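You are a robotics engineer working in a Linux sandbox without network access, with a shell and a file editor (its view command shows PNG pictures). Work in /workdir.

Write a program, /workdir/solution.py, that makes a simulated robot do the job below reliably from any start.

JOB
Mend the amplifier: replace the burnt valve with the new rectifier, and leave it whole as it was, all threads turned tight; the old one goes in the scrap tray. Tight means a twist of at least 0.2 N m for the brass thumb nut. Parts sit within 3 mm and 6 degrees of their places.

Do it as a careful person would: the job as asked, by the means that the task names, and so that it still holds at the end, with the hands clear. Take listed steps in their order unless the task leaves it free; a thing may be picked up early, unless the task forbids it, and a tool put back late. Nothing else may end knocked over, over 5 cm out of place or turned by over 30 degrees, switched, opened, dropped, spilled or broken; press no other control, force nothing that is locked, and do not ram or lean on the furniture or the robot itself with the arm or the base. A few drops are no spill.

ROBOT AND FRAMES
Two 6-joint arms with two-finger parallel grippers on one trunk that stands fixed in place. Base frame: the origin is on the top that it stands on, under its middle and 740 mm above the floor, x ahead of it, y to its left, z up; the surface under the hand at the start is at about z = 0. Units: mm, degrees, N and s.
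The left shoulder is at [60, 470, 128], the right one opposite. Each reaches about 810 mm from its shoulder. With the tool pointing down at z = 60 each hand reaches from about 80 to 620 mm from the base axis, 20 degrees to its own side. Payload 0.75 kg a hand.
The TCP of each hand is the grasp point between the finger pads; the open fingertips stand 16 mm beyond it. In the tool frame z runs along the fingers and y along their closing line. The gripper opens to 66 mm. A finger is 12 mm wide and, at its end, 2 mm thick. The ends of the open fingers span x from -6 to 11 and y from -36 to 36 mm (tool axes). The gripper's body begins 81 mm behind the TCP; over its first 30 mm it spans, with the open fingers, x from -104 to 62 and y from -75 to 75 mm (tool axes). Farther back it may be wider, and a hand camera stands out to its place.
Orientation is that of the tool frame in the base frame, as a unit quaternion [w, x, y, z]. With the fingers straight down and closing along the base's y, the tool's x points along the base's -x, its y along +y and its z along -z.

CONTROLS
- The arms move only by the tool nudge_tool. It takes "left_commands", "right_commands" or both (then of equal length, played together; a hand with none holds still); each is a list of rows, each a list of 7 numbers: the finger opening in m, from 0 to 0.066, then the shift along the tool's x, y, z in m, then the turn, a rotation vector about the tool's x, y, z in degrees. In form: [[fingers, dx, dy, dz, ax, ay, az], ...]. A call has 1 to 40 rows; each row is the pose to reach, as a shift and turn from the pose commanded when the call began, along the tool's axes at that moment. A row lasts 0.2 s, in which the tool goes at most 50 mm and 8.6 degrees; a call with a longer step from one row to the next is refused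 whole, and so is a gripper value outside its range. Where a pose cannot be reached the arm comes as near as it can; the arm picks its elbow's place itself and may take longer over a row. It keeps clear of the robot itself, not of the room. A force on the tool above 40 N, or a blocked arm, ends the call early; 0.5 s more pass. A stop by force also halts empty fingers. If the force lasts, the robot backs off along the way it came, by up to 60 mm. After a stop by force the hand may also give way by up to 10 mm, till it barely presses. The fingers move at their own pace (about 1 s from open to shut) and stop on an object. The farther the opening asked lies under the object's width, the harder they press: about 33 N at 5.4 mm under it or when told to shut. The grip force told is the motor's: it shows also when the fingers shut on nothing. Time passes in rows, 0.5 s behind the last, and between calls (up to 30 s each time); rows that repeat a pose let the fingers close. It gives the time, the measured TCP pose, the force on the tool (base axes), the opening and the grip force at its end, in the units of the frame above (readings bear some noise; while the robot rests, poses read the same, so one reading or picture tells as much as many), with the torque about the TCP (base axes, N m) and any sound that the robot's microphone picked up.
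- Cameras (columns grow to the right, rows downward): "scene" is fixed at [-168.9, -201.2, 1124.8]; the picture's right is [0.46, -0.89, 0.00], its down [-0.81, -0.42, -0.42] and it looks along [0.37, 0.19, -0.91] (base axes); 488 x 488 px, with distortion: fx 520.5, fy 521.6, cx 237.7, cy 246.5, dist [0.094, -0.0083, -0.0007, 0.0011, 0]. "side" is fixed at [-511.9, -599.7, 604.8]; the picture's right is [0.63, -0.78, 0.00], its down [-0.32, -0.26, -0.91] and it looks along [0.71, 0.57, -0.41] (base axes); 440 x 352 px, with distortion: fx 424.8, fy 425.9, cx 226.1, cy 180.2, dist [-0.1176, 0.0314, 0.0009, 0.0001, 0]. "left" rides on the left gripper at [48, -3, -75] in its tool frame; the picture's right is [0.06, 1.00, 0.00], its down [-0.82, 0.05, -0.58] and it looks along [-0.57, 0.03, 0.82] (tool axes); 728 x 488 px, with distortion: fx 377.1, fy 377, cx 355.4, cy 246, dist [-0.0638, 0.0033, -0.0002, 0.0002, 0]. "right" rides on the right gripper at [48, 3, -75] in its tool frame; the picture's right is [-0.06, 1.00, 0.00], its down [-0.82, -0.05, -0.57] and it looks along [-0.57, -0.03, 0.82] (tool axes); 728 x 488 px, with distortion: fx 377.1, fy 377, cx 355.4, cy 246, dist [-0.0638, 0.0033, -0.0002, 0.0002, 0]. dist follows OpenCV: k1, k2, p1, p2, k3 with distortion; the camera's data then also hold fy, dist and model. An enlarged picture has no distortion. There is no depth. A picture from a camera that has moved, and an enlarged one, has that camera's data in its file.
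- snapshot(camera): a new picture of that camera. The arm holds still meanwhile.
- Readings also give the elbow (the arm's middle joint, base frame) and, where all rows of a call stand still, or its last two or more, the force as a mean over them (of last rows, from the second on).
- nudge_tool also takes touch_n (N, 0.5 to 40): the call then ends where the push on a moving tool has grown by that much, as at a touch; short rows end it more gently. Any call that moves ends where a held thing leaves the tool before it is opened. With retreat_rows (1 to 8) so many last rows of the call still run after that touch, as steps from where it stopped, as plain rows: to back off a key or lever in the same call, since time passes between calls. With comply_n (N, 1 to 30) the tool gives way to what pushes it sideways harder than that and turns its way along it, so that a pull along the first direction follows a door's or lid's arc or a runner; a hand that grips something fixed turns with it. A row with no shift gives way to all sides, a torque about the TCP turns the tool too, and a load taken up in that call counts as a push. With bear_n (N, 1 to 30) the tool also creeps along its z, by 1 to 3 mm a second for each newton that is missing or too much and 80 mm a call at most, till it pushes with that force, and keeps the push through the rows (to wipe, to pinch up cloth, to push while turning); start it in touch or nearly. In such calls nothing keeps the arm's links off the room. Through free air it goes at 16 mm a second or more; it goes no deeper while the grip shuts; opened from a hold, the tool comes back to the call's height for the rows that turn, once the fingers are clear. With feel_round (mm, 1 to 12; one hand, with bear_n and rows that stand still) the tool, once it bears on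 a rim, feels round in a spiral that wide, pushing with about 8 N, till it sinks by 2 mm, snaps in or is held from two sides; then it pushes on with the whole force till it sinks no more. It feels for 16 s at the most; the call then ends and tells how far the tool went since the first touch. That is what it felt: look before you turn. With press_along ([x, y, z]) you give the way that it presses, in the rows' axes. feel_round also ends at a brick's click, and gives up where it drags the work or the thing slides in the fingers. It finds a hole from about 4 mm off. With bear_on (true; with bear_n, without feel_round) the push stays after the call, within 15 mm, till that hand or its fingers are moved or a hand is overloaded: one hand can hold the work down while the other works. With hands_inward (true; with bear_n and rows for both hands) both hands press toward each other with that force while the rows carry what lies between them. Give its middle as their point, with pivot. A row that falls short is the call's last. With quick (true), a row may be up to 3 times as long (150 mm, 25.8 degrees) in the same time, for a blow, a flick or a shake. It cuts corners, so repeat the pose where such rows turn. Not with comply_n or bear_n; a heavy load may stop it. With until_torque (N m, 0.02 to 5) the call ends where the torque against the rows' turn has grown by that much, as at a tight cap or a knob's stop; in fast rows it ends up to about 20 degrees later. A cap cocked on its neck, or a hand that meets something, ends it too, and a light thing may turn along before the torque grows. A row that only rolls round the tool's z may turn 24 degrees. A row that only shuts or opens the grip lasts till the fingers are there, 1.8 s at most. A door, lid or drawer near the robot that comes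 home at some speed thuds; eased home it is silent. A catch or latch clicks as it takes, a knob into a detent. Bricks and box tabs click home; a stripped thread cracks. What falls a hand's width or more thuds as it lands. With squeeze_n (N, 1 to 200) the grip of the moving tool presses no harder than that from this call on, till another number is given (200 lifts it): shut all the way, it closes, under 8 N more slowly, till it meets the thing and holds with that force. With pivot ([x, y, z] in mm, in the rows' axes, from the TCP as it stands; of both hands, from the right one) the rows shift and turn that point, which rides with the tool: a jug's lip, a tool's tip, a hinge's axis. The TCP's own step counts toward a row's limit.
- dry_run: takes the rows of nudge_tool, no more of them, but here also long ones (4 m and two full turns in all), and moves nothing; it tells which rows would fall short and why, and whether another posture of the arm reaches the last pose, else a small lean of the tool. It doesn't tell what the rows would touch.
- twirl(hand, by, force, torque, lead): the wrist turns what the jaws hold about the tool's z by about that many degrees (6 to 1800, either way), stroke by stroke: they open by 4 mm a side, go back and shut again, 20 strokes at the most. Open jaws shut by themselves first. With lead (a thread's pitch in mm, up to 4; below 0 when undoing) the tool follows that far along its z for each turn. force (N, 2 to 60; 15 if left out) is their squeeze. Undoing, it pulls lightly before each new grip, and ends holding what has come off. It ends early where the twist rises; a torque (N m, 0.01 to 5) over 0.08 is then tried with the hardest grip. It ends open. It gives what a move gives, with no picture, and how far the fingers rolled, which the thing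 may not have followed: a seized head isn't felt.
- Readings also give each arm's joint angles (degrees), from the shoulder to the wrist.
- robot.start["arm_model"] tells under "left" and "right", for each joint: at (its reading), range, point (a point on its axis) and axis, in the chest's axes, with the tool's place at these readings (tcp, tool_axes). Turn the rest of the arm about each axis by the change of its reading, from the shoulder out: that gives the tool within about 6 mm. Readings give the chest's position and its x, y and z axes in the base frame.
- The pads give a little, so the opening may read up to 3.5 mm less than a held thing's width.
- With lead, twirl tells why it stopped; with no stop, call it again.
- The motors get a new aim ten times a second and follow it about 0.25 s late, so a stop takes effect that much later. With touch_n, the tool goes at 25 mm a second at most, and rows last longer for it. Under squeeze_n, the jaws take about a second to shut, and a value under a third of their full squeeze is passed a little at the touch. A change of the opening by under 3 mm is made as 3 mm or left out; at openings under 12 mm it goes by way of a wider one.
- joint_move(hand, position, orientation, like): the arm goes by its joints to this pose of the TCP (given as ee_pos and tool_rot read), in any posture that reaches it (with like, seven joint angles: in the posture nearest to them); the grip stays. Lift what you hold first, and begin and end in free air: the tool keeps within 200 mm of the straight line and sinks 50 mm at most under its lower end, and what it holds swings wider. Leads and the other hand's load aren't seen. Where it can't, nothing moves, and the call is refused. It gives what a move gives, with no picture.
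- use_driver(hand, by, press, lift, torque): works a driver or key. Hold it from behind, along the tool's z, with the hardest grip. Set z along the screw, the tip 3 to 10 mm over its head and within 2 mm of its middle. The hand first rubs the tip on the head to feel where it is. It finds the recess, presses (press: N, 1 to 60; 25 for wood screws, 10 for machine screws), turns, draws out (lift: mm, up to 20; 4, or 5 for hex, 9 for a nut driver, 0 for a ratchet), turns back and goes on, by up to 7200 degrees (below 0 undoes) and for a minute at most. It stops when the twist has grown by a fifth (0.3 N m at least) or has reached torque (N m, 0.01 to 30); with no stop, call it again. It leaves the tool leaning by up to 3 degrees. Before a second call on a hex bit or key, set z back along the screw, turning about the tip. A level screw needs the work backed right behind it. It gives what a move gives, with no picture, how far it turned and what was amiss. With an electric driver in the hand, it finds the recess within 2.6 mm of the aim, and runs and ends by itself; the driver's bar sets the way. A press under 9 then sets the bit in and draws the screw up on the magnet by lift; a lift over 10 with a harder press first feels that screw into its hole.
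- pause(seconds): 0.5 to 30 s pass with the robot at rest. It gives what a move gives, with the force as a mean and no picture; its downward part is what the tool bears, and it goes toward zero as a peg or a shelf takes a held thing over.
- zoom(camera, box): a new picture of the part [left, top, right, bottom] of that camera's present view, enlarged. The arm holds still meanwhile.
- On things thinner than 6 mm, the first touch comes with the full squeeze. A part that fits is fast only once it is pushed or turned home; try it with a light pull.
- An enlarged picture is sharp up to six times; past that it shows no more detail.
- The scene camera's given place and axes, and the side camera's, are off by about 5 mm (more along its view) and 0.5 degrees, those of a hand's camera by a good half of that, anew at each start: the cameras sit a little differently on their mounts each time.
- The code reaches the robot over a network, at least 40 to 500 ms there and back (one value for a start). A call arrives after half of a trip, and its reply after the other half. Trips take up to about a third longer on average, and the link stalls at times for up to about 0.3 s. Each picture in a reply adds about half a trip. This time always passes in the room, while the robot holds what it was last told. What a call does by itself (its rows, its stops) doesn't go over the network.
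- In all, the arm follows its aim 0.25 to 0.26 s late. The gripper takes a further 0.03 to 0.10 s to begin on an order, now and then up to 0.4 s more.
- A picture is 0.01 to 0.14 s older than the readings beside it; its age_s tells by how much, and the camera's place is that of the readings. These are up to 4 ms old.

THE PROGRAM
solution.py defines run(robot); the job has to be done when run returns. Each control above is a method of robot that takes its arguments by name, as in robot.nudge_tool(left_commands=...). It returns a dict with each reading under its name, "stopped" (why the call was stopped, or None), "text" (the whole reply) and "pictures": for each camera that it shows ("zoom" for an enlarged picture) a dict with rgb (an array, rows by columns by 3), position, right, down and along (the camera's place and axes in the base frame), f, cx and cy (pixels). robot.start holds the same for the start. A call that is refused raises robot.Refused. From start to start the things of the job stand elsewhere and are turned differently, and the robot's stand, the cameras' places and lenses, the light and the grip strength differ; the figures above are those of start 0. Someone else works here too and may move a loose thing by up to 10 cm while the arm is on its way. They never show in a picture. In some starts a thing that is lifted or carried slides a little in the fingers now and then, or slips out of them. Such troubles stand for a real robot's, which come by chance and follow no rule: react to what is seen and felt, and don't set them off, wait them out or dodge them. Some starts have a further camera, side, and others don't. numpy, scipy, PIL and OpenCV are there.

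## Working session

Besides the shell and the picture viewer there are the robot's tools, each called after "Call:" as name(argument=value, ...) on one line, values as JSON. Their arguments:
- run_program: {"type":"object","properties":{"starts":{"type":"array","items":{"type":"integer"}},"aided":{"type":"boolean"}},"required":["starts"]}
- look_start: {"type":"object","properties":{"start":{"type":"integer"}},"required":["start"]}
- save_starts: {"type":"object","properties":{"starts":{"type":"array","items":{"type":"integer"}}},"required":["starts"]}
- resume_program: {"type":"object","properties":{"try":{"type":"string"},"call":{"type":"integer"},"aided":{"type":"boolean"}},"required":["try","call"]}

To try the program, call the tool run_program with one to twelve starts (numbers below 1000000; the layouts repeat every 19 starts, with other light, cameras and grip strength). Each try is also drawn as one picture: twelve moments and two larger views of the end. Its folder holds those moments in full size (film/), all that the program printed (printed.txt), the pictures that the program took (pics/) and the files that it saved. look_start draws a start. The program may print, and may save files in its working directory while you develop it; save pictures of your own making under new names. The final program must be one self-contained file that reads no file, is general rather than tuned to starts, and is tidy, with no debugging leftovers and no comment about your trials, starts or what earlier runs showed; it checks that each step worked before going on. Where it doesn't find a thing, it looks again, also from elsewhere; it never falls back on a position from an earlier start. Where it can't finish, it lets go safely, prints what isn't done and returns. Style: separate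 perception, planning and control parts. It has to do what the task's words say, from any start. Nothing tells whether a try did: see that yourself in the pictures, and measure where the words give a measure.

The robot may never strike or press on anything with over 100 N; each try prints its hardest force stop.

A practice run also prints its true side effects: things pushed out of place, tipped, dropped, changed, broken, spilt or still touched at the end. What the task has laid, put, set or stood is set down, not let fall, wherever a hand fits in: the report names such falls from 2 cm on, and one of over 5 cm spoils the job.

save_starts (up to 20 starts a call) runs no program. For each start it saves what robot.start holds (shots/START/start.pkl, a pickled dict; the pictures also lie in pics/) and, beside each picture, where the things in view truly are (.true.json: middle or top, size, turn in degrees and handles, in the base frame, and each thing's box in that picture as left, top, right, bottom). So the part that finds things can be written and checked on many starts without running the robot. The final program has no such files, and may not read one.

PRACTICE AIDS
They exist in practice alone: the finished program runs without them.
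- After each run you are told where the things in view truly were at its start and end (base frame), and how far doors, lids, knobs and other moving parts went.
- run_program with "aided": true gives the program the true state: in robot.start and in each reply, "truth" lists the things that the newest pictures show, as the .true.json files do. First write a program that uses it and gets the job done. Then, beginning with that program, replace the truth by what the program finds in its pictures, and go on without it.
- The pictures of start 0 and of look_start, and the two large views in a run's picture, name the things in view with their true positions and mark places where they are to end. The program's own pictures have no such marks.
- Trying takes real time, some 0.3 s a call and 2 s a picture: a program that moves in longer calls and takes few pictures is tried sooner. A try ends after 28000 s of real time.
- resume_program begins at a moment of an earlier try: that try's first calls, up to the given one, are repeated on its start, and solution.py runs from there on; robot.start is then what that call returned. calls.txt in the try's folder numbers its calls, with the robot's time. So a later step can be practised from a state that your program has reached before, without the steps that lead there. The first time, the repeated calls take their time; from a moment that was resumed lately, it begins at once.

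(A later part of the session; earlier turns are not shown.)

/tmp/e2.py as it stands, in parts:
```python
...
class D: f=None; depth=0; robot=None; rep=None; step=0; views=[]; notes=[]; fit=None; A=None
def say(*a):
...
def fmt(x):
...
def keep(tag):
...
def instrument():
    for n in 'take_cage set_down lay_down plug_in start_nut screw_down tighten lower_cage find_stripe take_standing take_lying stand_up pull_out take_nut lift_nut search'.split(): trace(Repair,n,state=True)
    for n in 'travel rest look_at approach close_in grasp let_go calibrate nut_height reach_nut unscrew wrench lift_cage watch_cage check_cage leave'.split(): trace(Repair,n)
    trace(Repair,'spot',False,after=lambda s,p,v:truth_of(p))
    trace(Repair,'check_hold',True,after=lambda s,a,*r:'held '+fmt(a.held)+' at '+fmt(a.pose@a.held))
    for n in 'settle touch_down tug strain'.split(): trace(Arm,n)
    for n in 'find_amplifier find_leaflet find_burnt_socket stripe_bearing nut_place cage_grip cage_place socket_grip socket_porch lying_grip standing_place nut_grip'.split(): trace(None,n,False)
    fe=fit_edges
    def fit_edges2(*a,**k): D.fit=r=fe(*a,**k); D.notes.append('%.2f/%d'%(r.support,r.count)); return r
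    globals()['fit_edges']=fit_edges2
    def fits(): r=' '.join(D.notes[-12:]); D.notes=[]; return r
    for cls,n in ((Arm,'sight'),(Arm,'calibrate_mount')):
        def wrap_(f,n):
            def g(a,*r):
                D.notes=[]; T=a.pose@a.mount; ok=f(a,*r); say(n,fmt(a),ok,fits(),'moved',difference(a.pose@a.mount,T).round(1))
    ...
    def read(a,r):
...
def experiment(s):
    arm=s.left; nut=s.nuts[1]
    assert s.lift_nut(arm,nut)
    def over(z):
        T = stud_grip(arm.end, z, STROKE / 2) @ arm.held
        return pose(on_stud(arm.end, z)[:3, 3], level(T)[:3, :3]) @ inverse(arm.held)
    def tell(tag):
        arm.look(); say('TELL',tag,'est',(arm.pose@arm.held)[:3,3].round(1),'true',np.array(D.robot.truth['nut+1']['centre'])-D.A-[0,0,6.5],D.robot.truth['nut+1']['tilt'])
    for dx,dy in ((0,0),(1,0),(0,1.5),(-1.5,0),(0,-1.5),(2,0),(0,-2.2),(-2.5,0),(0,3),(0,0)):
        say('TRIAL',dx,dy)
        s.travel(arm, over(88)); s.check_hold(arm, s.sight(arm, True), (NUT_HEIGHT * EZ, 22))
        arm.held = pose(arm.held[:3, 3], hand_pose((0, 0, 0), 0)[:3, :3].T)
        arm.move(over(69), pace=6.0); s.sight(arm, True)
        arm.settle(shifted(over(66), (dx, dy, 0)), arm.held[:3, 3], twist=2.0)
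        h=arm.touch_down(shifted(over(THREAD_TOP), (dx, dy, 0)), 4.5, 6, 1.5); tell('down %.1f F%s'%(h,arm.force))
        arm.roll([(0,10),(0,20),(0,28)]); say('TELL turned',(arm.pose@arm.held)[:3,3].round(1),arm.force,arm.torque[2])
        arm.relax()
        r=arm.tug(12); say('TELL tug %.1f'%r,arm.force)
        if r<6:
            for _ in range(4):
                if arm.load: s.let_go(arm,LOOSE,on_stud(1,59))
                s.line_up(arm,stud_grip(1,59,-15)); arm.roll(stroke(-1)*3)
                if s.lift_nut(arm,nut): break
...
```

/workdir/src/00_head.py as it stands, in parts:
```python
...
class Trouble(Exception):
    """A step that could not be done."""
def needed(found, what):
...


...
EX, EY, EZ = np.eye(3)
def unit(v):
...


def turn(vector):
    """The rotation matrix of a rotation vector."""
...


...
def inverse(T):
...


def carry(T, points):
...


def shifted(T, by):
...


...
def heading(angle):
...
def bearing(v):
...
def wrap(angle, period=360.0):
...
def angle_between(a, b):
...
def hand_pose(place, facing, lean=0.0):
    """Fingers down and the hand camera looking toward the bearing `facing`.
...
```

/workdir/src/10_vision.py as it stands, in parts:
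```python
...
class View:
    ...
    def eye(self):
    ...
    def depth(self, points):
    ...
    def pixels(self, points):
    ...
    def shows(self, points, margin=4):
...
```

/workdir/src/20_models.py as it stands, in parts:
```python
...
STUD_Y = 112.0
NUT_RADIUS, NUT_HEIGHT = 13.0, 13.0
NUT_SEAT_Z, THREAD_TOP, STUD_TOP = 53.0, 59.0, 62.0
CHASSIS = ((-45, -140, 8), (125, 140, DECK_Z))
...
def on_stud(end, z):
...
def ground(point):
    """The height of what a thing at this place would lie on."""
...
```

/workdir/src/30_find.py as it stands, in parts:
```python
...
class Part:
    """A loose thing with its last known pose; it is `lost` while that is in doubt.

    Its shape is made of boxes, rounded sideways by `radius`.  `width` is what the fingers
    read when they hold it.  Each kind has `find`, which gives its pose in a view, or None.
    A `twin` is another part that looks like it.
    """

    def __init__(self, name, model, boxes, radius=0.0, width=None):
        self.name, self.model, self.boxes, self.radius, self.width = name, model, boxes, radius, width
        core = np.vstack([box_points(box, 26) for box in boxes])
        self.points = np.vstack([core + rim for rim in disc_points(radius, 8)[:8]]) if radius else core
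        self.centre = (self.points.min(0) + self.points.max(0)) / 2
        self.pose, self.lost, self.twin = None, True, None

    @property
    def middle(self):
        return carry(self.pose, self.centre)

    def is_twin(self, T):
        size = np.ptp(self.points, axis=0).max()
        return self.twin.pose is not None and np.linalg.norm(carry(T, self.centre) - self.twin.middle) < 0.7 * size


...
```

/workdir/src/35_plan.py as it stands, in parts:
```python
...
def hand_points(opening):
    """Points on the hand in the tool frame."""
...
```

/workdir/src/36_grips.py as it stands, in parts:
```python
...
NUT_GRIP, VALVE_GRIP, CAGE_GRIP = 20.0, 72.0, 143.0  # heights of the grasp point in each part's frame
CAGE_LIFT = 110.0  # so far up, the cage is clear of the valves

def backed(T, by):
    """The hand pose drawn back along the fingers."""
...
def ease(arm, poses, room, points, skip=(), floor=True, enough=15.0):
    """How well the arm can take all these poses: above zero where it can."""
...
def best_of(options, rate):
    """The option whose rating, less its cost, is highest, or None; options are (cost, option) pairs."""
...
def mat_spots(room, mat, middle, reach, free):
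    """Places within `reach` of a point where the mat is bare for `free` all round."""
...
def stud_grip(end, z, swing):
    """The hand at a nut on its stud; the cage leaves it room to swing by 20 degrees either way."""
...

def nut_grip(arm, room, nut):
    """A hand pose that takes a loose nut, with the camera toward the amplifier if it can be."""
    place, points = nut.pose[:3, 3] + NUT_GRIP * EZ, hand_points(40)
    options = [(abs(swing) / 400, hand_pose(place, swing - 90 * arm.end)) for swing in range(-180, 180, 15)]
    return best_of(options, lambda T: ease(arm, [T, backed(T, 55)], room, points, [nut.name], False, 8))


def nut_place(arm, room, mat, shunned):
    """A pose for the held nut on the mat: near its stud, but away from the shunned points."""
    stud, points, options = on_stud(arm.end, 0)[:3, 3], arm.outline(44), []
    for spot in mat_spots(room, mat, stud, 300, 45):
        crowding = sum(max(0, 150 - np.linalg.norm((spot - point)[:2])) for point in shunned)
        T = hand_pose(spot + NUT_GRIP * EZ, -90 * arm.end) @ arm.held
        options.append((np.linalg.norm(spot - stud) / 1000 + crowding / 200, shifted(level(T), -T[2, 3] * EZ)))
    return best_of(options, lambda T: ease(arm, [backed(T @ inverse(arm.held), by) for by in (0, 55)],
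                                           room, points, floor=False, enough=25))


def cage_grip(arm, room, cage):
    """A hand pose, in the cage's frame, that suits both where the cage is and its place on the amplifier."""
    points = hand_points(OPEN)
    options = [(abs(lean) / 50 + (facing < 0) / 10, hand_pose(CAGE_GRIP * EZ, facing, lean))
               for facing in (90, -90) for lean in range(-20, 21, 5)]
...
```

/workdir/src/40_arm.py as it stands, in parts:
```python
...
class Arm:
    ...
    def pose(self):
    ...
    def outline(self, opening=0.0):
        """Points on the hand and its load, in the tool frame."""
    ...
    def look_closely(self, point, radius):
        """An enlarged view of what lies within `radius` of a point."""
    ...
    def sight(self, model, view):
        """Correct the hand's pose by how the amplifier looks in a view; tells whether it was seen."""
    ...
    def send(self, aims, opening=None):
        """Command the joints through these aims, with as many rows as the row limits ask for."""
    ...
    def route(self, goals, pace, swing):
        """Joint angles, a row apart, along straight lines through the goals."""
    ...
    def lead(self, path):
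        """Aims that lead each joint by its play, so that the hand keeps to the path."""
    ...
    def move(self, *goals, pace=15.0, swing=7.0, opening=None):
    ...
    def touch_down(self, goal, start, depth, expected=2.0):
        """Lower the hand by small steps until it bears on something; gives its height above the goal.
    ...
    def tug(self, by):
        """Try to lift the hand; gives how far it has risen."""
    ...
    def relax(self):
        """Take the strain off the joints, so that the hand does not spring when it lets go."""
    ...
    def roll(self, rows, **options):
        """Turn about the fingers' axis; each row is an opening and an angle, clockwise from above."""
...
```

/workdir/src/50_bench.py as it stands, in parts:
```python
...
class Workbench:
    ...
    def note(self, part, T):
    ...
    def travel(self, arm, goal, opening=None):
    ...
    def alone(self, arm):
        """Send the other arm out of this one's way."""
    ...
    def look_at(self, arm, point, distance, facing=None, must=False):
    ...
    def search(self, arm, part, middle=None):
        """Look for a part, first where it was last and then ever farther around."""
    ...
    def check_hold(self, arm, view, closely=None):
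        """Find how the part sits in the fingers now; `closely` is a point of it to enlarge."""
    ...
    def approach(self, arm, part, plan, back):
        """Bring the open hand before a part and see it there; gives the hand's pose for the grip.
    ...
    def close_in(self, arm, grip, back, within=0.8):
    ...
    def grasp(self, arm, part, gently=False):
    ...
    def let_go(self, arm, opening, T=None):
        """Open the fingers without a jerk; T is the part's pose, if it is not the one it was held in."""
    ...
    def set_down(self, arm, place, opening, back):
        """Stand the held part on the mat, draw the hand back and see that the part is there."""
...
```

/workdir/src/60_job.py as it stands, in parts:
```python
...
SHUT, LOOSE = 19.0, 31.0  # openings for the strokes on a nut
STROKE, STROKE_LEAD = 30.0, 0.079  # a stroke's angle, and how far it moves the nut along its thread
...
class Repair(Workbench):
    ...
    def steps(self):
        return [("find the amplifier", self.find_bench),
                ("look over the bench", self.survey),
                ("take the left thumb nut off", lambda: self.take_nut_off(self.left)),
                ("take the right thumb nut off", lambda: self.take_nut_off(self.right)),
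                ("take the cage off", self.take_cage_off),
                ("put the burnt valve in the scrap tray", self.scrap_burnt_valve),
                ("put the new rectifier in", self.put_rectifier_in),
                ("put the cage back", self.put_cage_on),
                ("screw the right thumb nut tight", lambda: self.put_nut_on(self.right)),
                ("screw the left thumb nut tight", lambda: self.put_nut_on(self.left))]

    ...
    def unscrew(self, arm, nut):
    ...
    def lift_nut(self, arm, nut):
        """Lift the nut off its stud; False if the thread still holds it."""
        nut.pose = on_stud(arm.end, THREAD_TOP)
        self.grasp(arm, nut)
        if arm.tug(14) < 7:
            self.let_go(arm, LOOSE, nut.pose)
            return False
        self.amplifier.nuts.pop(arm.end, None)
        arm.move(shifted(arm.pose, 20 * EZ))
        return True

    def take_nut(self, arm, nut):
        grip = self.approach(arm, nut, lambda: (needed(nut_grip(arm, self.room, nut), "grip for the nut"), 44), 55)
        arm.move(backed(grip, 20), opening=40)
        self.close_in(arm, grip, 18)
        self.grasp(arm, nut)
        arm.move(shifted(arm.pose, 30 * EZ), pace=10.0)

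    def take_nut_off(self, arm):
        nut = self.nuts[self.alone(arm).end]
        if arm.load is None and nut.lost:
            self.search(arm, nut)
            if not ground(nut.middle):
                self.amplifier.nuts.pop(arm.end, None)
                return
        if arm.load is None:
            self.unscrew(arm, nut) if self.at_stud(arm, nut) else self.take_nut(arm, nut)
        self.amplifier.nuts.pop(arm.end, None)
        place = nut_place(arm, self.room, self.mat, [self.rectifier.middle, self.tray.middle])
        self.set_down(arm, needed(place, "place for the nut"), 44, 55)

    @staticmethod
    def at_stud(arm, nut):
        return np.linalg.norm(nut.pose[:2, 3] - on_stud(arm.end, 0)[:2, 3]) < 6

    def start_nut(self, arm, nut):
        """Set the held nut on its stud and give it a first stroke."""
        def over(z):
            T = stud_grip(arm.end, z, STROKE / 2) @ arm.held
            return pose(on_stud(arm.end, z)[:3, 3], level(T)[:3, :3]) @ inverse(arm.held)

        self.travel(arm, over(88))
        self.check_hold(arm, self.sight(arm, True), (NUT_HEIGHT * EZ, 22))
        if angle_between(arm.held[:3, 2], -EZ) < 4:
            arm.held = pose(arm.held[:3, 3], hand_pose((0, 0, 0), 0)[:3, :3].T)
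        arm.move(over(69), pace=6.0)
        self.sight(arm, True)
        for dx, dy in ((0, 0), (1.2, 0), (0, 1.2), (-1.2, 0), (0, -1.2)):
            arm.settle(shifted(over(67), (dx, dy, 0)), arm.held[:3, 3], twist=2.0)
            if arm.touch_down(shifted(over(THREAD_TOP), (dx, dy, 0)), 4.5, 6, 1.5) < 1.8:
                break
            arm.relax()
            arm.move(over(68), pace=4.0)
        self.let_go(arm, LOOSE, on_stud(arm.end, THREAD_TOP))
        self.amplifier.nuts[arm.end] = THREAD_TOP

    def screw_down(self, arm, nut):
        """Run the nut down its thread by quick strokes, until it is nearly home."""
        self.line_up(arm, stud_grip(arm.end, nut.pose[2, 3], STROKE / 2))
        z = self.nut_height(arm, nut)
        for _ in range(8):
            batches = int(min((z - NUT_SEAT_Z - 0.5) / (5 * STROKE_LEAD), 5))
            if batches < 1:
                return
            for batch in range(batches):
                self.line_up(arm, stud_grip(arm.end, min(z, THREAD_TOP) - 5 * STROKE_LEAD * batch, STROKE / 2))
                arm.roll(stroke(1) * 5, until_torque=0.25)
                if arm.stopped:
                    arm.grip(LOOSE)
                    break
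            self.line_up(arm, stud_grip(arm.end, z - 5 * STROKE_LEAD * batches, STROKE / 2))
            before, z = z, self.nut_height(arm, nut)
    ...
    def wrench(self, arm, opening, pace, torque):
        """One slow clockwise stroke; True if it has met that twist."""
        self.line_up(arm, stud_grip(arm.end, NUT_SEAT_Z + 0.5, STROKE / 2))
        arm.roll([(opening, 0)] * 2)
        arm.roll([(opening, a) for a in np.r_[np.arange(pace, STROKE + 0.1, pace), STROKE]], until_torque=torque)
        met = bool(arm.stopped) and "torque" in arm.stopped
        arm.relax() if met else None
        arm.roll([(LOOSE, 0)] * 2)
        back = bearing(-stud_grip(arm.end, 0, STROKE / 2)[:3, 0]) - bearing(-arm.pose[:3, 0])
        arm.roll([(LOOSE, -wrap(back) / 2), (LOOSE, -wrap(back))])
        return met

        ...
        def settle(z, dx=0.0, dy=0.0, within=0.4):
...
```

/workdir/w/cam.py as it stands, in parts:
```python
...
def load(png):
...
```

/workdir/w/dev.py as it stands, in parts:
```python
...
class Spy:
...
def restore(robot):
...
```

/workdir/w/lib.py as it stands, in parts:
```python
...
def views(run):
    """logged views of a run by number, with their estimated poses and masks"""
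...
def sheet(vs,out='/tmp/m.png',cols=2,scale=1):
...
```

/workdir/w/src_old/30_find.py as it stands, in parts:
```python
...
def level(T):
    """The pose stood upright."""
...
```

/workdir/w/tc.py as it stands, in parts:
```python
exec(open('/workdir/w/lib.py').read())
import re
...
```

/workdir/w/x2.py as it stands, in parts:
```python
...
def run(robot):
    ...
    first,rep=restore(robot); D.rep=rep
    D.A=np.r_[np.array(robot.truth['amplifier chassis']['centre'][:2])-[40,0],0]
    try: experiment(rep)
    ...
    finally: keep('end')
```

```bash
cd /workdir && grep -B2 -A7 ">touch_down" runs/030_start60/log.txt | grep -v "pic\|=settle" | cut -c11-100 | head -64
```

```text
  . l [  0.  111.4  84.8] z [-0.2  0. ] f-75.2 F [ 0.4 -2.7  1.8] Tz -0.03 w 22.6 gf 32.8 
 >touch_down L T([  0.1 111.5  79.2] b105.0 z[ 0. -0. -1.]) 4.50 6 1.50
  . l [  0.1 111.5  84.7] z [-0.2  0.1] f-74.8 F [0.9 0.5 1.9] Tz -0.07 w 22.6 gf 32.7 
  . l [  0.6 110.6  82. ] z [-0.1 -0. ] f-74.8 F [ 0.9 -0.5  2.5] Tz 0.10 w 22.6 gf 32.7 
  . l [  0.6 111.2  79.7] z [ 0.1 -0.1] f-75.0 F [ 1.7 -1.1  1.5] Tz 0.07 w 22.6 gf 33.7 
  . l [  0.3 111.5  78.6] z [ 0.1 -0.1] f-75.0 F [0.7 0.4 5. ] Tz 0.05 w 22.6 gf 32.9 
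  . l [  0.2 111.5  78.6] z [ 0.2 -0. ] f-75.2 F [ 0.1  3.5 10.9] Tz 0.06 w 22.6 gf 33.5 
 =touch_down -> -0.58  

  . l [  1.4 112.5  85.9] z [-0.1  0.1] f-75.0 F [-1.   0.   0.9] Tz 0.02 w 22.6 gf 33.4 
 >touch_down L T([  1.1 111.9  81.2] b105.0 z[ 0. -0. -1.]) 4.50 6 1.50
  . l [  1.5 111.8  85.7] z [-0.  -0.1] f-74.9 F [0.5 1.8 1.6] Tz -0.08 w 22.6 gf 32.6 
  . l [  1.5 111.4  85. ] z [ 0.1 -0.1] f-74.8 F [ 0.8 -0.2  2.2] Tz -0.08 w 22.6 gf 33.3 
  . l [  1.4 111.2  84.2] z [ 0.1 -0.2] f-74.9 F [-0.1 -0.2  7.2] Tz 0.05 w 22.6 gf 32.8 
  . l [  1.4 111.1  84.2] z [ 0.1 -0.2] f-74.9 F [-0.1  1.1 12.8] Tz 0.04 w 22.6 gf 33.2 
  . l [  1.5 110.9  84.1] z [ 0.2 -0.3] f-74.9 F [-0.4  2.9 14.8] Tz 0.01 w 22.6 gf 33.1 
 =touch_down -> 2.87  

  . l [ -0.5 113.1  85.4] z [-0.1 -0.1] f-75.4 F [-0.8 -0.5  0.7] Tz 0.04 w 22.6 gf 32.8 
 >touch_down L T([ -0.  113.8  81.8] b105.0 z[ 0. -0. -1.]) 4.50 6 1.50
  . l [ -0.1 115.1  85.6] z [-0.   0.4] f-75.2 F [ 0.2 -0.9 -3.8] Tz -0.05 w 22.6 gf 33.1 
  . l [ -0.  113.2  85.7] z [ 0.1 -0.3] f-75.0 F [ 0.9 -2.3  2.3] Tz -0.15 w 22.6 gf 33.0 
  . l [  0.3 112.9  84.7] z [ 0.1 -0.3] f-75.0 F [-0.2 -1.5  2.4] Tz 0.07 w 22.6 gf 32.8 
  . l [  0.5 112.4  82.9] z [ 0.2 -0.4] f-75.0 F [-0.2 -1.3  3.1] Tz 0.10 w 22.6 gf 33.2 
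  . l [  0.2 112.1  81.5] z [ 0.1 -0.4] f-75.0 F [-1.  -1.   6.1] Tz 0.05 w 22.6 gf 33.2 
 =touch_down -> -0.35  

  . l [ -1.6 112.4  85. ] z [-0.1 -0. ] f-75.3 F [ 0.9 -0.7  1.2] Tz 0.03 w 22.6 gf 33.1 
 >touch_down L T([ -1.6 112.2  78.6] b105.0 z[ 0. -0. -1.]) 4.50 6 1.50
  . l [ -1.8 111.8  84.1] z [-0.1 -0.1] f-74.8 F [1.1 0.5 2.6] Tz -0.06 w 22.6 gf 32.7 
  . l [ -1.7 111.5  81.9] z [-0.  -0.1] f-74.8 F [ 0.4 -0.2  2.8] Tz 0.03 w 22.6 gf 32.7 
  . l [ -1.6 111.5  80.9] z [-0.  -0.1] f-74.8 F [-0.5  0.2  7.2] Tz 0.07 w 22.6 gf 32.6 
  . l [ -1.6 111.4  80.8] z [-0.  -0.1] f-74.8 F [-0.8  0.6 13.6] Tz 0.08 w 22.6 gf 32.7 
  . l [ -1.6 111.3  80.8] z [ 0.  -0.2] f-74.8 F [-0.1  2.7 17.7] Tz 0.09 w 22.6 gf 33.1 
  . l [ -1.5 111.   80.5] z [ 0.1 -0.5] f-74.8 F [-1.9  3.9 19. ] Tz 0.07 w 22.6 gf 32.8 
 =touch_down -> 1.90  

  . l [ -0.1 110.5  84.3] z [-0.3 -0.2] f-74.9 F [-0.2 -0.6  2. ] Tz 0.00 w 22.6 gf 32.8 
 >touch_down L T([ -0.2 110.6  78.3] b105.0 z[ 0. -0. -1.]) 4.50 6 1.50
  . l [ -0.2 111.7  82.3] z [-0.2 -0.2] f-74.9 F [ 1.5 -0.9  2.4] Tz -0.03 w 22.6 gf 32.8 
  . l [  0.6 112.1  80.5] z [0.2 0.4] f-74.8 F [-0.9  6.  -0.9] Tz -0.06 w 22.6 gf 33.1 
  . l [  0.8 110.2  80.6] z [ 0.3 -0. ] f-75.0 F [-0.4  1.8  3.5] Tz 0.03 w 22.6 gf 33.2 
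  . l [  0.8 110.2  80.5] z [ 0.3 -0.1] f-74.9 F [ 0.3 -0.4 11.7] Tz -0.10 w 22.6 gf 33.1 
  . l [  0.8 110.   80.5] z [ 0.4 -0.3] f-74.9 F [-1.4  0.9 15.9] Tz -0.07 w 22.6 gf 32.8 
  . l [  0.9 109.7  80.3] z [ 0.5 -0.5] f-74.9 F [-1.3  2.9 19. ] Tz -0.12 w 22.6 gf 33.4 
 =touch_down -> 1.99  

  . l [  2.1 111.8  84. ] z [-0.3  0. ] f-74.9 F [ 0.1 -1.5  2. ] Tz -0.06 w 22.6 gf 32.8 
 >touch_down L T([  1.9 111.8  77.8] b105.0 z[ 0. -0. -1.]) 4.50 6 1.50
  . l [  3.1 111.4  82.9] z [ 0.1 -0.2] f-74.5 F [0.3 0.4 1.7] Tz -0.07 w 22.6 gf 33.0 
  . l [  2.6 111.7  81.4] z [0.2 0.1] f-75.0 F [ 0.2 -1.1  2.2] Tz 0.10 w 22.6 gf 32.9 
  . l [  2.5 111.1  80.6] z [ 0.1 -0. ] f-75.2 F [ 0.4 -0.1  6. ] Tz 0.03 w 22.6 gf 33.0 
  . l [  2.4 111.   80.6] z [ 0.3 -0.2] f-75.2 F [ 0.4 -0.6 13.6] Tz -0.08 w 22.6 gf 33.5 
  . l [  2.4 110.8  80.5] z [ 0.3 -0.3] f-75.0 F [-1.1  4.  16.2] Tz -0.10 w 22.6 gf 33.7 
 =touch_down -> 2.68  

  . l [  0.1 109.6  83.8] z [ 0.  -0.2] f-75.1 F [-0.2 -2.2  2.5] Tz -0.03 w 22.6 gf 32.8 
 >touch_down L T([  0.1 109.6  78. ] b105.0 z[ 0. -0. -1.]) 4.50 6 1.50
  . l [  0.2 109.8  83. ] z [-0.  -0.1] f-75.1 F [-0.8  5.5 -1.2] Tz -0.15 w 22.6 gf 32.7 
  . l [ -0.1 109.7  81.5] z [ 0.  -0.1] f-75.0 F [1.7 0.7 3.7] Tz -0.09 w 22.6 gf 33.2 
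  . l [ -0.1 109.8  80.1] z [ 0.1 -0.1] f-75.1 F [1.1 1.1 9.5] Tz -0.12 w 22.6 gf 33.1 
  . l [ -0.  109.8  80.1] z [ 0.1 -0.1] f-74.9 F [ 0.4  0.7 11.7] Tz -0.19 w 22.6 gf 32.9 
  . l [ -0.  109.7  80.1] z [ 0.1 -0.2] f-74.9 F [-1.1  3.7 14.4] Tz -0.03 w 22.6 gf 32.7 
  . l [ -0.  109.6  80.1] z [ 0.1 -0.3] f-75.0 F [-1.7  5.7 21.1] Tz 0.01 w 22.6 gf 33.1 
```

```bash
cd /workdir && for r in 58 63; do grep -n -B9 -A1 "TROUBLE.*slipped" runs/025_start$r/log.txt | grep -v "fits\|pic \|sight" | cut -c1-150; echo; done; grep -A30 "RECOVER 524" runs/025_start63/log.txt | grep -v "fits" | cut -c1-170
```

```text
986- 486  1024 >check_hold  R pic70
987- 486  1024 =check_hold -> False held T([ 25.6  -0.3 142.2] b-90.2 z[-10.    0.2  -1. ]) at T([-258.9 -147.   -22.9] b-0.2 z[0.2 1.  1. ]) 
989- 486  1024 >travel  L T([-91.9 246.1 224.2] b125.0 z[ 21.1 -30.2  -0.8]) 66.00
990- 487  1030  . l [-89.9 244.5 220.9] z [ 21.4 -29.8] f-54.4 F [-2.8 -2.1  3.6] Tz -0.02 w 66.0 gf 0.1 
993- 488  1030 >travel  R T([  0.2   0.3 257.5] b-90.2 z[-0.1 10.  -1. ])
994- 489  1033  . r [-227.1 -205.4  207.5] z [-0.4  9.5] f89.4 F [ 1.2 -2.9 -1.2] Tz -0.01 w 0.0 gf 26.5 stopped in row 4 (right hand): the held thing
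995: 489  1033  !! TROUBLE the valve cage has slipped out of the fingers
996- 489  1033 RECOVER 489: the valve cage has slipped out of the fingers @put_cage_on>travel>follow>send>command

299- 142   554   . r [  0.8  -0.6 148.6] z [ 0.3 10.2] f89.7 F [0.8 0.6 2.8] Tz 0.04 w 65.9 gf 0.0 
300- 142   554  >settle R T([  0.   -0.1 143. ] b-90.0 z[ 0.2  9.9 -1. ]) within=0.80
301- 143   554   . r [  0.5  -0.1 142.7] z [ 0.3 10.2] f89.7 F [0.7 2.5 2.4] Tz -0.11 w 65.9 gf 0.0 
302- 143   554  =settle -> 0.52  
303- 143   554  >grasp  R valve cage
304- 144   556   . r [  0.4  -0.8 141.3] z [ 0.2 10.1] f90.0 F [-0.5 -3.9 -0.4] Tz -0.06 w 53.6 gf 32.7 
305- 144   556 >lift_cage 
306- 145   558  . r [ -0.4  -1.  160.3] z [0.2 9.9] f90.2 F [-0.5 -7.4 -6. ] Tz 0.06 w 53.6 gf 32.5 
307- 146   560  . r [ -1.4  -1.7 217.7] z [0.  9.8] f89.8 F [-0.6 -7.3 -4.5] Tz 0.02 w 0.0 gf 24.1 stopped in row 7 (right hand): the held thing left 
308: 146   560  !! TROUBLE the valve cage has slipped out of the fingers
309- 146   560 RECOVER 146: the valve cage has slipped out of the fingers @take_cage_off>lift_cage>move>follow>send>command
--
1069- 520  1260    . l [-24.5 213.4  36.2] z [ 0.  -0.1] f-90.1 F [ 0.7 -1.2  0.9] Tz -0.02 w 40.0 gf 0.1 
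1070- 520  1260   =settle -> 0.63  
1071- 521  1261   . l [-24.2 212.7  21.6] z [-0.  -0.1] f-90.0 F [ 0.7 -0.2  3.5] Tz -0.05 w 40.0 gf 0.0 
1072- 521  1261  >grasp  L left thumb nut
1073- 522  1263   . l [-24.5 213.3  21. ] z [-0.1  0. ] f-90.0 F [-0.5 -0.4  4.7] Tz -0.09 w 23.0 gf 33.0 
1074- 523  1264  . l [-24.7 214.3  49.5] z [-0.1  0.1] f-89.9 F [-0.5 -0.4 -5.4] Tz -0.06 w 23.0 gf 32.9 
1075- 523  1264 >start_nut  L left thumb nut
1076- 523  1264  >travel  L T([  0.3 110.8 109.3] b105.0 z[-0.  -0.1 -1. ])
1077- 524  1266   . l [ -7.6 145.5 119.9] z [-0.1  0.2] f-79.9 F [ 0.1  0.3 -0.5] Tz -0.01 w 0.0 gf 26.2 stopped in row 4 (left hand): the held thing 
1078: 524  1266   !! TROUBLE the left thumb nut has slipped out of the fingers
1079- 524  1266 RECOVER 524: the left thumb nut has slipped out of the fingers @put_nut_on>start_nut>travel>follow>send>command

 524  1266 RECOVER 524: the left thumb nut has slipped out of the fingers @put_nut_on>start_nut>travel>follow>send>command
 525  1268 . l [ -7.6 145.5 119.9] z [-0.1  0.2] f-79.9 F [ 0.   0.4 -0.5] Tz 0.05 w 0.0 gf 25.7 
 526  1269 . l [ -7.6 145.4 119.9] z [-0.   0.2] f-80.0 F [0.3 0.1 0.2] Tz 0.01 w 0.0 gf 25.8 
 527  1270 . l [ -7.5 145.2 119.9] z [-0.   0.1] f-80.0 F [-0.2 -0.4  1. ] Tz -0.01 w 33.8 gf 0.0 
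 528  1272 . l [ -8.  146.2 152.6] z [-0.2  0.5] f-79.9 F [ 0.4 -0.5 -4.7] Tz -0.09 w 33.8 gf 0.2 
 528  1272 . r [  61.3 -505.3  349.8] z [-0.1  1.4] f-0.4 F [ 0.   0.  -0.4] Tz 0.05 w 40.3 gf 0.1 
 528  1272 >rest  R
 528  1272 >search  L left thumb nut
 528  1272  >look_at  L [ -7.9 146.9  10. ] 330 -71.17
 528  1272   >travel  L T([-20.7 194.6 248. ] b108.8 z[ 0. -0. -1.]) 66.00
 529  1274    . l [-21.4 194.2 246.5] z [ 0.1 -0.3] f-71.4 F [-1.1 -0.9 -3.2] Tz -0.08 w 65.9 gf 0.0 
 530  1274   pic 78 left 
 530  1274   sight L True 0.85/421 moved [-0.4 -0.1  0.1  0.2  0.2  0.1]
 530  1274  =look_at -> pic78  
 530  1274  =spot  left thumb nut pic78 -> False mid [ -7.9 146.9 105.2] true [-19. 262.  12.] yaw 106.0 tilt 90 
 530  1274  >look_at  L [ -7.9 206.9  10. ] 330 -66.11
 530  1274   >travel  L T([-24.8 253.3 248. ] b113.9 z[ 0. -0. -1.]) 66.00
 531  1276    . l [-25.7 252.4 251.2] z [ 0.2 -0.5] f-66.3 F [ 0.2 -3.2  3. ] Tz 0.11 w 65.9 gf 0.1 
 532  1276   pic 79 left 
 532  1276   sight L True 0.76/429 moved [-0.1 -0.2  0.1 -0.  -0.  -0. ]
 532  1276  =look_at -> pic79  
 532  1276  =spot  left thumb nut pic79 -> False mid [ -7.9 146.9 105.2] true [-19. 262.  12.] yaw 106.0 tilt 90 
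 532  1276  >look_at  L [-67.9  86.9  10. ] 330 -84.81
 532  1276   >travel  L T([-69.1 136.2 248. ] b95.2 z[ 0. -0. -1.]) 66.00
 533  1278    . l [-68.2 139.  245. ] z [-0.3  0.9] f-84.3 F [ 0.3  4.2 -3.8] Tz -0.07 w 65.9 gf 0.1 
 534  1278   pic 80 left 
 534  1278   sight L True 0.81/384 moved [ 0.1 -0.1  0.2 -0.  -0.1 -0. ]
 534  1278  =look_at -> pic80  
 534  1278  =spot  left thumb nut pic80 -> False mid [ -7.9 146.9 105.2] true [-19. 262.  12.] yaw 106.0 tilt 90 
```

```bash
cd /workdir && grep -A200 "RECOVER 524" runs/025_start63/log.txt | grep "=spot\|TROUBLE" | cut -c1-130 | head -24; cat > /tmp/a.py <<'E'
exec(open('/workdir/w/lib.py').read())
V=views('025_start63'); ims=[]
for l in V.L:
    if l['call']>524:
        v=V[l['no']]; t=l['truth']; A=np.r_[np.array(t['amplifier chassis']['centre'][:2])-[40,0],0]; p=np.array(t['nut+1']['centre'])-A
        if v.shows(p[None],30)[0] and t['nut+1']['tilt']>45:
            x,y=v.pixels(p).astype(int); im=np.pad(v.image.astype(np.uint8)[:,:,::-1],((60,60),(60,60),(0,0)))[y+20:y+100,x:x+120]
            im=cv2.resize(im,(728,488),interpolation=cv2.INTER_CUBIC); cv2.putText(im,'%d d%d'%(l['no'],v.depth(p)),(10,50),0,1.6,(0,255,255),3); ims.append(im)
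print(len(ims)); sheet(ims[:12],cols=4,scale=.36)
E
OMP_NUM_THREADS=1 python3 /tmp/a.py
```

```text
 530  1274  =spot  left thumb nut pic78 -> False mid [ -7.9 146.9 105.2] true [-19. 262.  12.] yaw 106.0 tilt 90 
 532  1276  =spot  left thumb nut pic79 -> False mid [ -7.9 146.9 105.2] true [-19. 262.  12.] yaw 106.0 tilt 90 
 534  1278  =spot  left thumb nut pic80 -> False mid [ -7.9 146.9 105.2] true [-19. 262.  12.] yaw 106.0 tilt 90 
 536  1280  =spot  left thumb nut pic81 -> False mid [ -7.9 146.9 105.2] true [-19. 262.  12.] yaw 106.0 tilt 90 
 538  1283  =spot  left thumb nut pic82 -> False mid [ -7.9 146.9 105.2] true [-19. 262.  12.] yaw 106.0 tilt 90 
 540  1285  =spot  left thumb nut pic83 -> False mid [ -7.9 146.9 105.2] true [-19. 262.  12.] yaw 106.0 tilt 90 
 542  1289  =spot  left thumb nut pic84 -> False mid [ -7.9 146.9 105.2] true [-19. 262.  12.] yaw 106.0 tilt 90 
 544  1292  =spot  left thumb nut pic85 -> False mid [ -7.9 146.9 105.2] true [-19. 262.  12.] yaw 106.0 tilt 90 
 546  1295  =spot  left thumb nut pic86 -> False mid [ -7.9 146.9 105.2] true [-19. 262.  12.] yaw 106.0 tilt 90 
 548  1299  =spot  left thumb nut pic87 -> False mid [ -7.9 146.9 105.2] true [-19. 262.  12.] yaw 106.0 tilt 90 
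 550  1301  =spot  left thumb nut pic88 -> False mid [ -7.9 146.9 105.2] true [-19. 262.  12.] yaw 106.0 tilt 90 
 552  1304  =spot  left thumb nut pic89 -> False mid [ -7.9 146.9 105.2] true [-19. 262.  12.] yaw 106.0 tilt 90 
 554  1308  =spot  left thumb nut pic90 -> False mid [ -7.9 146.9 105.2] true [-19. 262.  12.] yaw 106.0 tilt 90 
 556  1312  =spot  left thumb nut pic91 -> False mid [ -7.9 146.9 105.2] true [-19. 262.  12.] yaw 106.0 tilt 90 
 556  1312  !! TROUBLE the left thumb nut is nowhere to be seen
 562  1320  =spot  left thumb nut pic92 -> False mid [ -7.9 146.9 105.2] true [-19. 262.  12.] yaw 106.0 tilt 90 
 564  1322  =spot  left thumb nut pic93 -> False mid [ -7.9 146.9 105.2] true [-19. 262.  12.] yaw 106.0 tilt 90 
 566  1324  =spot  left thumb nut pic94 -> False mid [ -7.9 146.9 105.2] true [-19. 262.  12.] yaw 106.0 tilt 90 
 568  1326  =spot  left thumb nut pic95 -> False mid [ -7.9 146.9 105.2] true [-19. 262.  12.] yaw 106.0 tilt 90 
 570  1328  =spot  left thumb nut pic96 -> False mid [ -7.9 146.9 105.2] true [-19. 262.  12.] yaw 106.0 tilt 90 
 572  1330  =spot  left thumb nut pic97 -> False mid [ -7.9 146.9 105.2] true [-19. 262.  12.] yaw 106.0 tilt 90 
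 574  1333  =spot  left thumb nut pic98 -> False mid [ -7.9 146.9 105.2] true [-19. 262.  12.] yaw 106.0 tilt 90 
 576  1336  =spot  left thumb nut pic99 -> False mid [ -7.9 146.9 105.2] true [-19. 262.  12.] yaw 106.0 tilt 90 
 578  1340  =spot  left thumb nut pic100 -> False mid [ -7.9 146.9 105.2] true [-19. 262.  12.] yaw 106.0 tilt 90 
34
```

View /tmp/m.png

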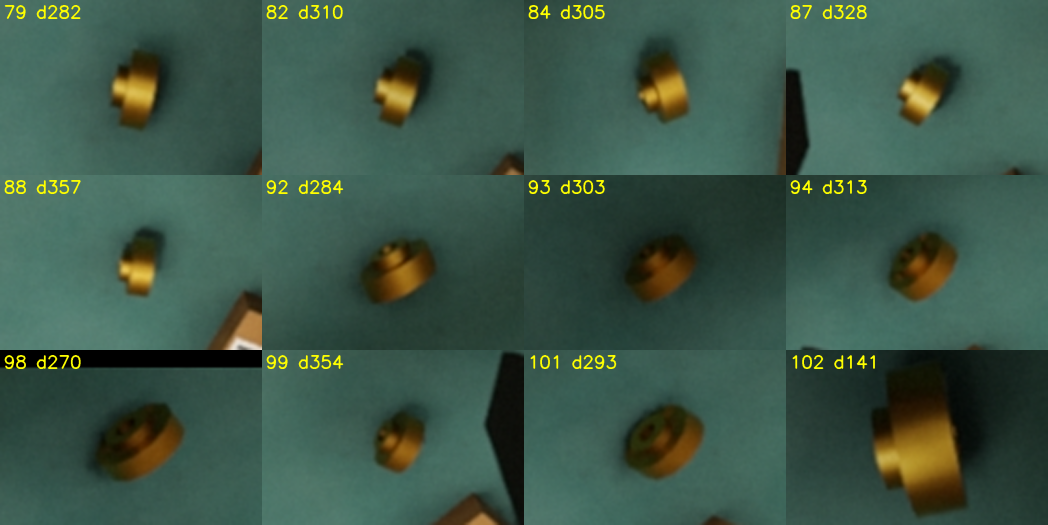

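```bash
cd /workdir && cat > w/sub.py <<'E'
import re
def rd(p): return open('/workdir/src/'+p).read()
def sub(p,a,b):
    s=rd(p); assert s.count(a)==1,(p,a,s.count(a)); open('/workdir/src/'+p,'w').write(s.replace(a,b))
def put(p,name,new,indent=''):
    """replace def/class `name` (up to the next def/class/comment at the same or lower indent)"""
    L=rd(p).split('\n'); i=[k for k,l in enumerate(L) if re.match(indent+r'(def|class) '+name+r'\b',l)]; assert len(i)==1,(name,i); i=i[0]
    j=i+1
    while j<len(L) and (not L[j].strip() or L[j].startswith(indent+' ')): j+=1
    while not L[j-1].strip(): j-=1
    L[i:j]=new.strip('\n').split('\n') if new else []
    open('/workdir/src/'+p,'w').write('\n'.join(L))
M='    '
E
python3 - <<'E'
exec(open('/workdir/w/sub.py').read())
put('60_job.py','start_nut','''
    def start_nut(self, arm, nut):
        """Set the held nut on its stud and give it a first stroke; it is let go only once the thread holds it."""
        def over(z, offset=(0, 0, 0)):
            T = stud_grip(arm.end, z, STROKE / 2) @ arm.held
            return pose(on_stud(arm.end, z)[:3, 3] + offset, level(T)[:3, :3]) @ inverse(arm.held)

        self.travel(arm, over(88))
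        self.sight(arm, True)
        for radius, angle in ((0, 0), (0.8, 90), (0, 0), (1.2, 0), (1.2, 180), (1.2, -90), (2, 60), (2, 120)):
            offset = radius * heading(angle * arm.end)
            arm.move(over(71), pace=6.0)
            self.check_hold(arm, self.sight(arm, True), (NUT_HEIGHT * EZ, 22))
            tilt = angle_between(arm.held[:3, 2], -EZ)
            if tilt > 9:
                self.park_nut(arm)
                raise Trouble(f"the {nut.name} sits askew in the fingers")
            if tilt < 4:
                arm.held = pose(arm.held[:3, 3], hand_pose((0, 0, 0), 0)[:3, :3].T)
            arm.settle(over(66.5, offset), arm.held[:3, 3], twist=2.0)
            arm.touch_down(over(THREAD_TOP, offset), 4.5, 6, 1.5)
            arm.roll([(0, 10), (0, 20), (0, STROKE - 2)])
            arm.relax()
            if arm.held_down():
                self.let_go(arm, LOOSE, on_stud(arm.end, THREAD_TOP))
                self.amplifier.nuts[arm.end] = THREAD_TOP
                return self.swing_back(arm)
        self.park_nut(arm)
        raise Trouble(f"the thread does not take the {nut.name}")

    @staticmethod
    def swing_back(arm):
        """Roll the open fingers back to where a clockwise stroke begins."""
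        back = wrap(bearing(stud_grip(arm.end, 0, STROKE / 2)[:3, 0]) - bearing(arm.pose[:3, 0]))
        arm.roll([(LOOSE, -back / 2), (LOOSE, -back)])
''',M)
sub('60_job.py','''        arm.relax() if met else None
        arm.roll([(LOOSE, 0)] * 2)
        back = bearing(-stud_grip(arm.end, 0, STROKE / 2)[:3, 0]) - bearing(-arm.pose[:3, 0])
        arm.roll([(LOOSE, -wrap(back) / 2), (LOOSE, -wrap(back))])
''','''        if met:
            arm.relax()
        arm.roll([(LOOSE, 0)] * 2)
        self.swing_back(arm)
''')
sub('60_job.py','if arm.tug(14) < 7:','if arm.held_down():')
put('40_arm.py','tug','''
    def held_down(self):
        """Try to lift the hand a little; True if something keeps it where it is."""
        before = self.place[2]
        self.send(self.lead(self.route([shifted(self.pose, 13 * EZ)], 5.0, 3.0))[0])
        return self.place[2] - before < 6.5
''',M)
put('60_job.py','take_nut','''
    def take_nut(self, arm, nut):
        """Take a loose nut from above; one that has fallen over is first turned back, a grip at a time."""
        for _ in range(6):
            grip = self.approach(arm, nut, lambda: (needed(nut_grip(arm, self.room, nut), "grip for the nut"), 44), 55)
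            arm.move(backed(grip, 20), opening=40)
            self.close_in(arm, grip, 18)
            self.grasp(arm, nut)
            arm.move(shifted(arm.pose, 30 * EZ), pace=10.0)
            if nut.upright:
                return
            self.park_nut(arm)
        raise Trouble(f"the {nut.name} does not come to lie right way up")

    def park_nut(self, arm):
        place = nut_place(arm, self.room, self.mat, [self.rectifier.middle, self.tray.middle])
        self.set_down(arm, needed(place, "place for the nut"), 44, 55)
''',M)
put('60_job.py','take_nut_off','''
    def take_nut_off(self, arm):
        nut = self.nuts[self.alone(arm).end]
        if arm.load is None and nut.lost:
            self.search(arm, nut)
            if not ground(nut.middle):
                self.amplifier.nuts.pop(arm.end, None)
                return
        if arm.load is None and self.at_stud(arm, nut):
            self.unscrew(arm, nut)
        self.amplifier.nuts.pop(arm.end, None)
        if arm.load is None:
            self.take_nut(arm, nut)
        self.park_nut(arm)
''',M)
sub('60_job.py','return np.linalg.norm(nut.pose[:2, 3] - on_stud(arm.end, 0)[:2, 3]) < 6','return nut.upright and np.linalg.norm(nut.pose[:2, 3] - on_stud(arm.end, 0)[:2, 3]) < 6')
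sub('30_find.py','''    @property
    def upright(self):
        return self.pose[2, 2] > 0.9

''','')
sub('30_find.py','''    def is_twin(self, T):''','''    @property
    def upright(self):
        return self.pose[2, 2] > 0.9

    def is_twin(self, T):''')
put('36_grips.py','nut_grip','''
def nut_grip(arm, room, nut):
    """A hand pose that takes a loose nut by its rim.

    An upright nut is taken straight from above, a fallen one so that the hand can turn it far toward upright.
    """
    axis, disc, points = nut.pose[:3, 2], carry(nut.pose, (NUT_HUB + NUT_HEIGHT) / 2 * EZ), hand_points(40)
    facings = np.arange(-180, 180, 15) if abs(axis[2]) > 0.7 else bearing(axis) + np.array([0, 180])
    floor, options = carry(nut.pose, nut.points)[:, 2].min(), []
    for facing, lean in itertools.product(facings, (0,) if nut.upright else NUT_LEANS):
        T = hand_pose((0, 0, 0), facing, lean)
        T = shifted(T, disc - carry(T, NUT_PINCH))
        T = backed(T, max(floor + 1.5 - carry(T, FINGER_ENDS)[:, 2].min(), 0) / -T[2, 2])
        tilt = min(angle_between(hand_pose((0, 0, 0), 0, other)[:3, :3] @ T[:3, :3].T @ axis, EZ) for other in NUT_LEANS)
        options.append((abs(wrap(facing + 90 * arm.end)) / 400 + max(tilt - 30, 0) / 25, T))
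    return best_of(options, lambda T: ease(arm, [T, backed(T, 55)], room, points, [nut.name], False, 8))
''')
put('36_grips.py','nut_place','''
def nut_place(arm, room, mat, shunned):
    """A pose for the held nut on the mat, as near upright as can be: near its stud, but away from shunned points."""
    stud, points, options = on_stud(arm.end, 0)[:3, 3], arm.outline(44), []
    lows = np.vstack([carry(arm.held, arm.load.points), FINGER_ENDS])
    for spot, lean in itertools.product(mat_spots(room, mat, stud, 300, 45), NUT_LEANS):
        crowding = sum(max(0, 150 - np.linalg.norm((spot - point)[:2])) for point in shunned)
        for swing in (0, 45, -45, 90, -90, 180) if lean else (0,):
            hand = hand_pose(spot, swing - 90 * arm.end, lean)
            T = shifted(hand, -carry(hand, lows)[:, 2].min() * EZ) @ arm.held
            cost = np.linalg.norm(spot - stud) / 1000 + crowding / 200 + abs(swing) / 600 + abs(lean) / 100
            options.append((cost + max(angle_between(T[:3, 2], EZ) - 10, 0) / 25, T))
    return best_of(options, lambda T: ease(arm, [backed(T @ inverse(arm.held), by) for by in (0, 55)],
                                           room, points, floor=False, enough=25 * T[2, 2] if T[2, 2] > 0.9 else 10))
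''')
sub('36_grips.py','''CAGE_LIFT = 110.0 ''','''NUT_PINCH = (0.0, 0.0, 11.5)  # where the middle of a nut's disc comes between the fingers
NUT_LEANS = (0, 15, -15, 30, -30, 40, -40, 48)
FINGER_ENDS = np.array([(x, y, 16.0) for x in (-6, 11) for y in (-20, 20)])
CAGE_LIFT = 110.0 ''')
sub('20_models.py','NUT_RADIUS, NUT_HEIGHT = 13.0, 13.0','NUT_RADIUS, NUT_HEIGHT = 13.0, 13.0\nHUB_RADIUS, NUT_HUB = 6.0, 4.0  # a nut stands on a short hub')
E
sed -i "s/'settle touch_down tug strain'/'settle touch_down held_down strain'/" w/e.py
cat > w/x2.py <<'E'
def experiment(s):
    global EZ
    arm=s.left; nut=s.nuts[1]
    assert s.lift_nut(arm,nut); s.park_nut(arm)
    def tell(tag):
        t=D.robot.truth['nut+1']; say('TELL',tag,'est',fmt(nut.pose),'true',np.array(t['centre'])-D.A,t['yaw'],t['tilt'])
    def pics():
        for d,f in ((330,0),(330,70),(200,-50)):
            s.look_at(arm,nut.middle,d,-90+f); arm.look_closely(nut.middle,25)
    s.spot=lambda part,view:True
    flip=turn([180,0,0])
    for k in range(4):
        tell('before')
        if k<2: nut.pose=nut.pose@pose((0,0,NUT_HEIGHT+NUT_HUB),flip)   # pretend the other way up
        g=nut_grip(arm,s.room,nut)
        s.travel(arm,backed(g,55),44); s.sight(arm); arm.look_closely(nut.middle,25); arm.move(backed(g,20),opening=40); s.close_in(arm,g,18); s.grasp(arm,nut); arm.move(shifted(arm.pose,30*EZ),pace=10.)
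        s.check_hold=lambda *a:True
        s.park_nut(arm); ax=nut.pose[:3,2]*(-1 if k<2 else 1); tell('after')
        c=np.array(D.robot.truth['nut+1']['centre'])-D.A; tilt=D.robot.truth['nut+1']['tilt']
        if 45<tilt<135:
            ax=unit(ax*[1,1,0]); side=np.cross(ax,EZ); R=np.c_[side,np.cross(ax,side),ax]
        else: R=np.eye(3) if tilt<45 else flip
        s.note(nut,pose(c,R)@pose((0,0,-6.5))); pics()
def run(robot):
    D.robot=robot=Spy(robot); D.f=open('log.txt','w'); instrument()
    first,rep=restore(robot); D.rep=rep
    D.A=np.r_[np.array(robot.truth['amplifier chassis']['centre'][:2])-[40,0],0]
    try: experiment(rep)
    except Exception: say(traceback.format_exc()); print(traceback.format_exc()[-700:])
    finally: keep('end')
E
cat w/e.py w/x2.py > /tmp/e2.py; python3 w/build.py /tmp/e2.py runs/025_start60/st_0046_lift_nut.pkl
```

```text
(no output)
```

Call:
resume_program(try="025_start60", call=46, aided=true)

```text
start 60: the program ran to its end; ended at 396 s after 97 calls; force stops 0; side effects: none; picture: runs/031_start60/film.png
truly, at the start (base frame, mm): valve cage middle [165.0, 60.0, 103.0], turned -90.0 degrees; output valve middle [165.0, 106.0, 99.0], turned -90.0 degrees; output valve middle [165.0, 14.0, 99.0], turned -90.0 degrees; rectifier middle [235.0, 391.0, 14.0], turned -64.0 degrees; brass thumb nut middle [165.0, 172.0, 60.0], turned -90.0 degrees; brass thumb nut middle [165.0, -52.0, 60.0], turned -90.0 degrees; burnt valve middle [165.0, 60.0, 99.0], turned -90.0 degrees; amp scrap top [265.0, -220.0, 4.0], turned -90.0 degrees; amplifier chassis middle [205.0, 60.0, 56.0], turned -90.0 degrees; valve stand middle [235.0, 290.0, 9.0], turned -90.0 degrees; leaflet middle [449.0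, 383.0, 133.0], turned -99.0 degrees; valve socket carton middle [515.0, -400.0, 40.0], turned -94.0 degrees; scrap tray middle [265.0, -220.0, 15.0], turned -90.0 degrees; packing slip carton middle [510.0, -730.0, 25.0], turned -86.0 degrees
truly, at the end (base frame, mm): 
    try: experiment(rep)
         ~~~~~~~~~~^^^^^
  File "solution.py", line 2580, in experiment
    s.travel(arm,backed(g,55),44); s.sight(arm); arm.look_closely(nut.middle,25); arm.move(backed(g,20),opening=40); s.close_in(arm,g,18); s.grasp(arm,nut); arm.move(shifted(arm.pose,30*EZ),pace=10.)
                                                                                                                                           ~~~~~~~^^^^^^^^^
  File "solution.py", line 2491, in g
    try: r=f(*a,**k)
           ~^^^^^^^^
  File "solution.py", line 1772, in grasp
    raise Trouble(f"the fingers have missed the {part.name}")
<run_path>.Trouble: the fingers have missed the left thumb nut
```

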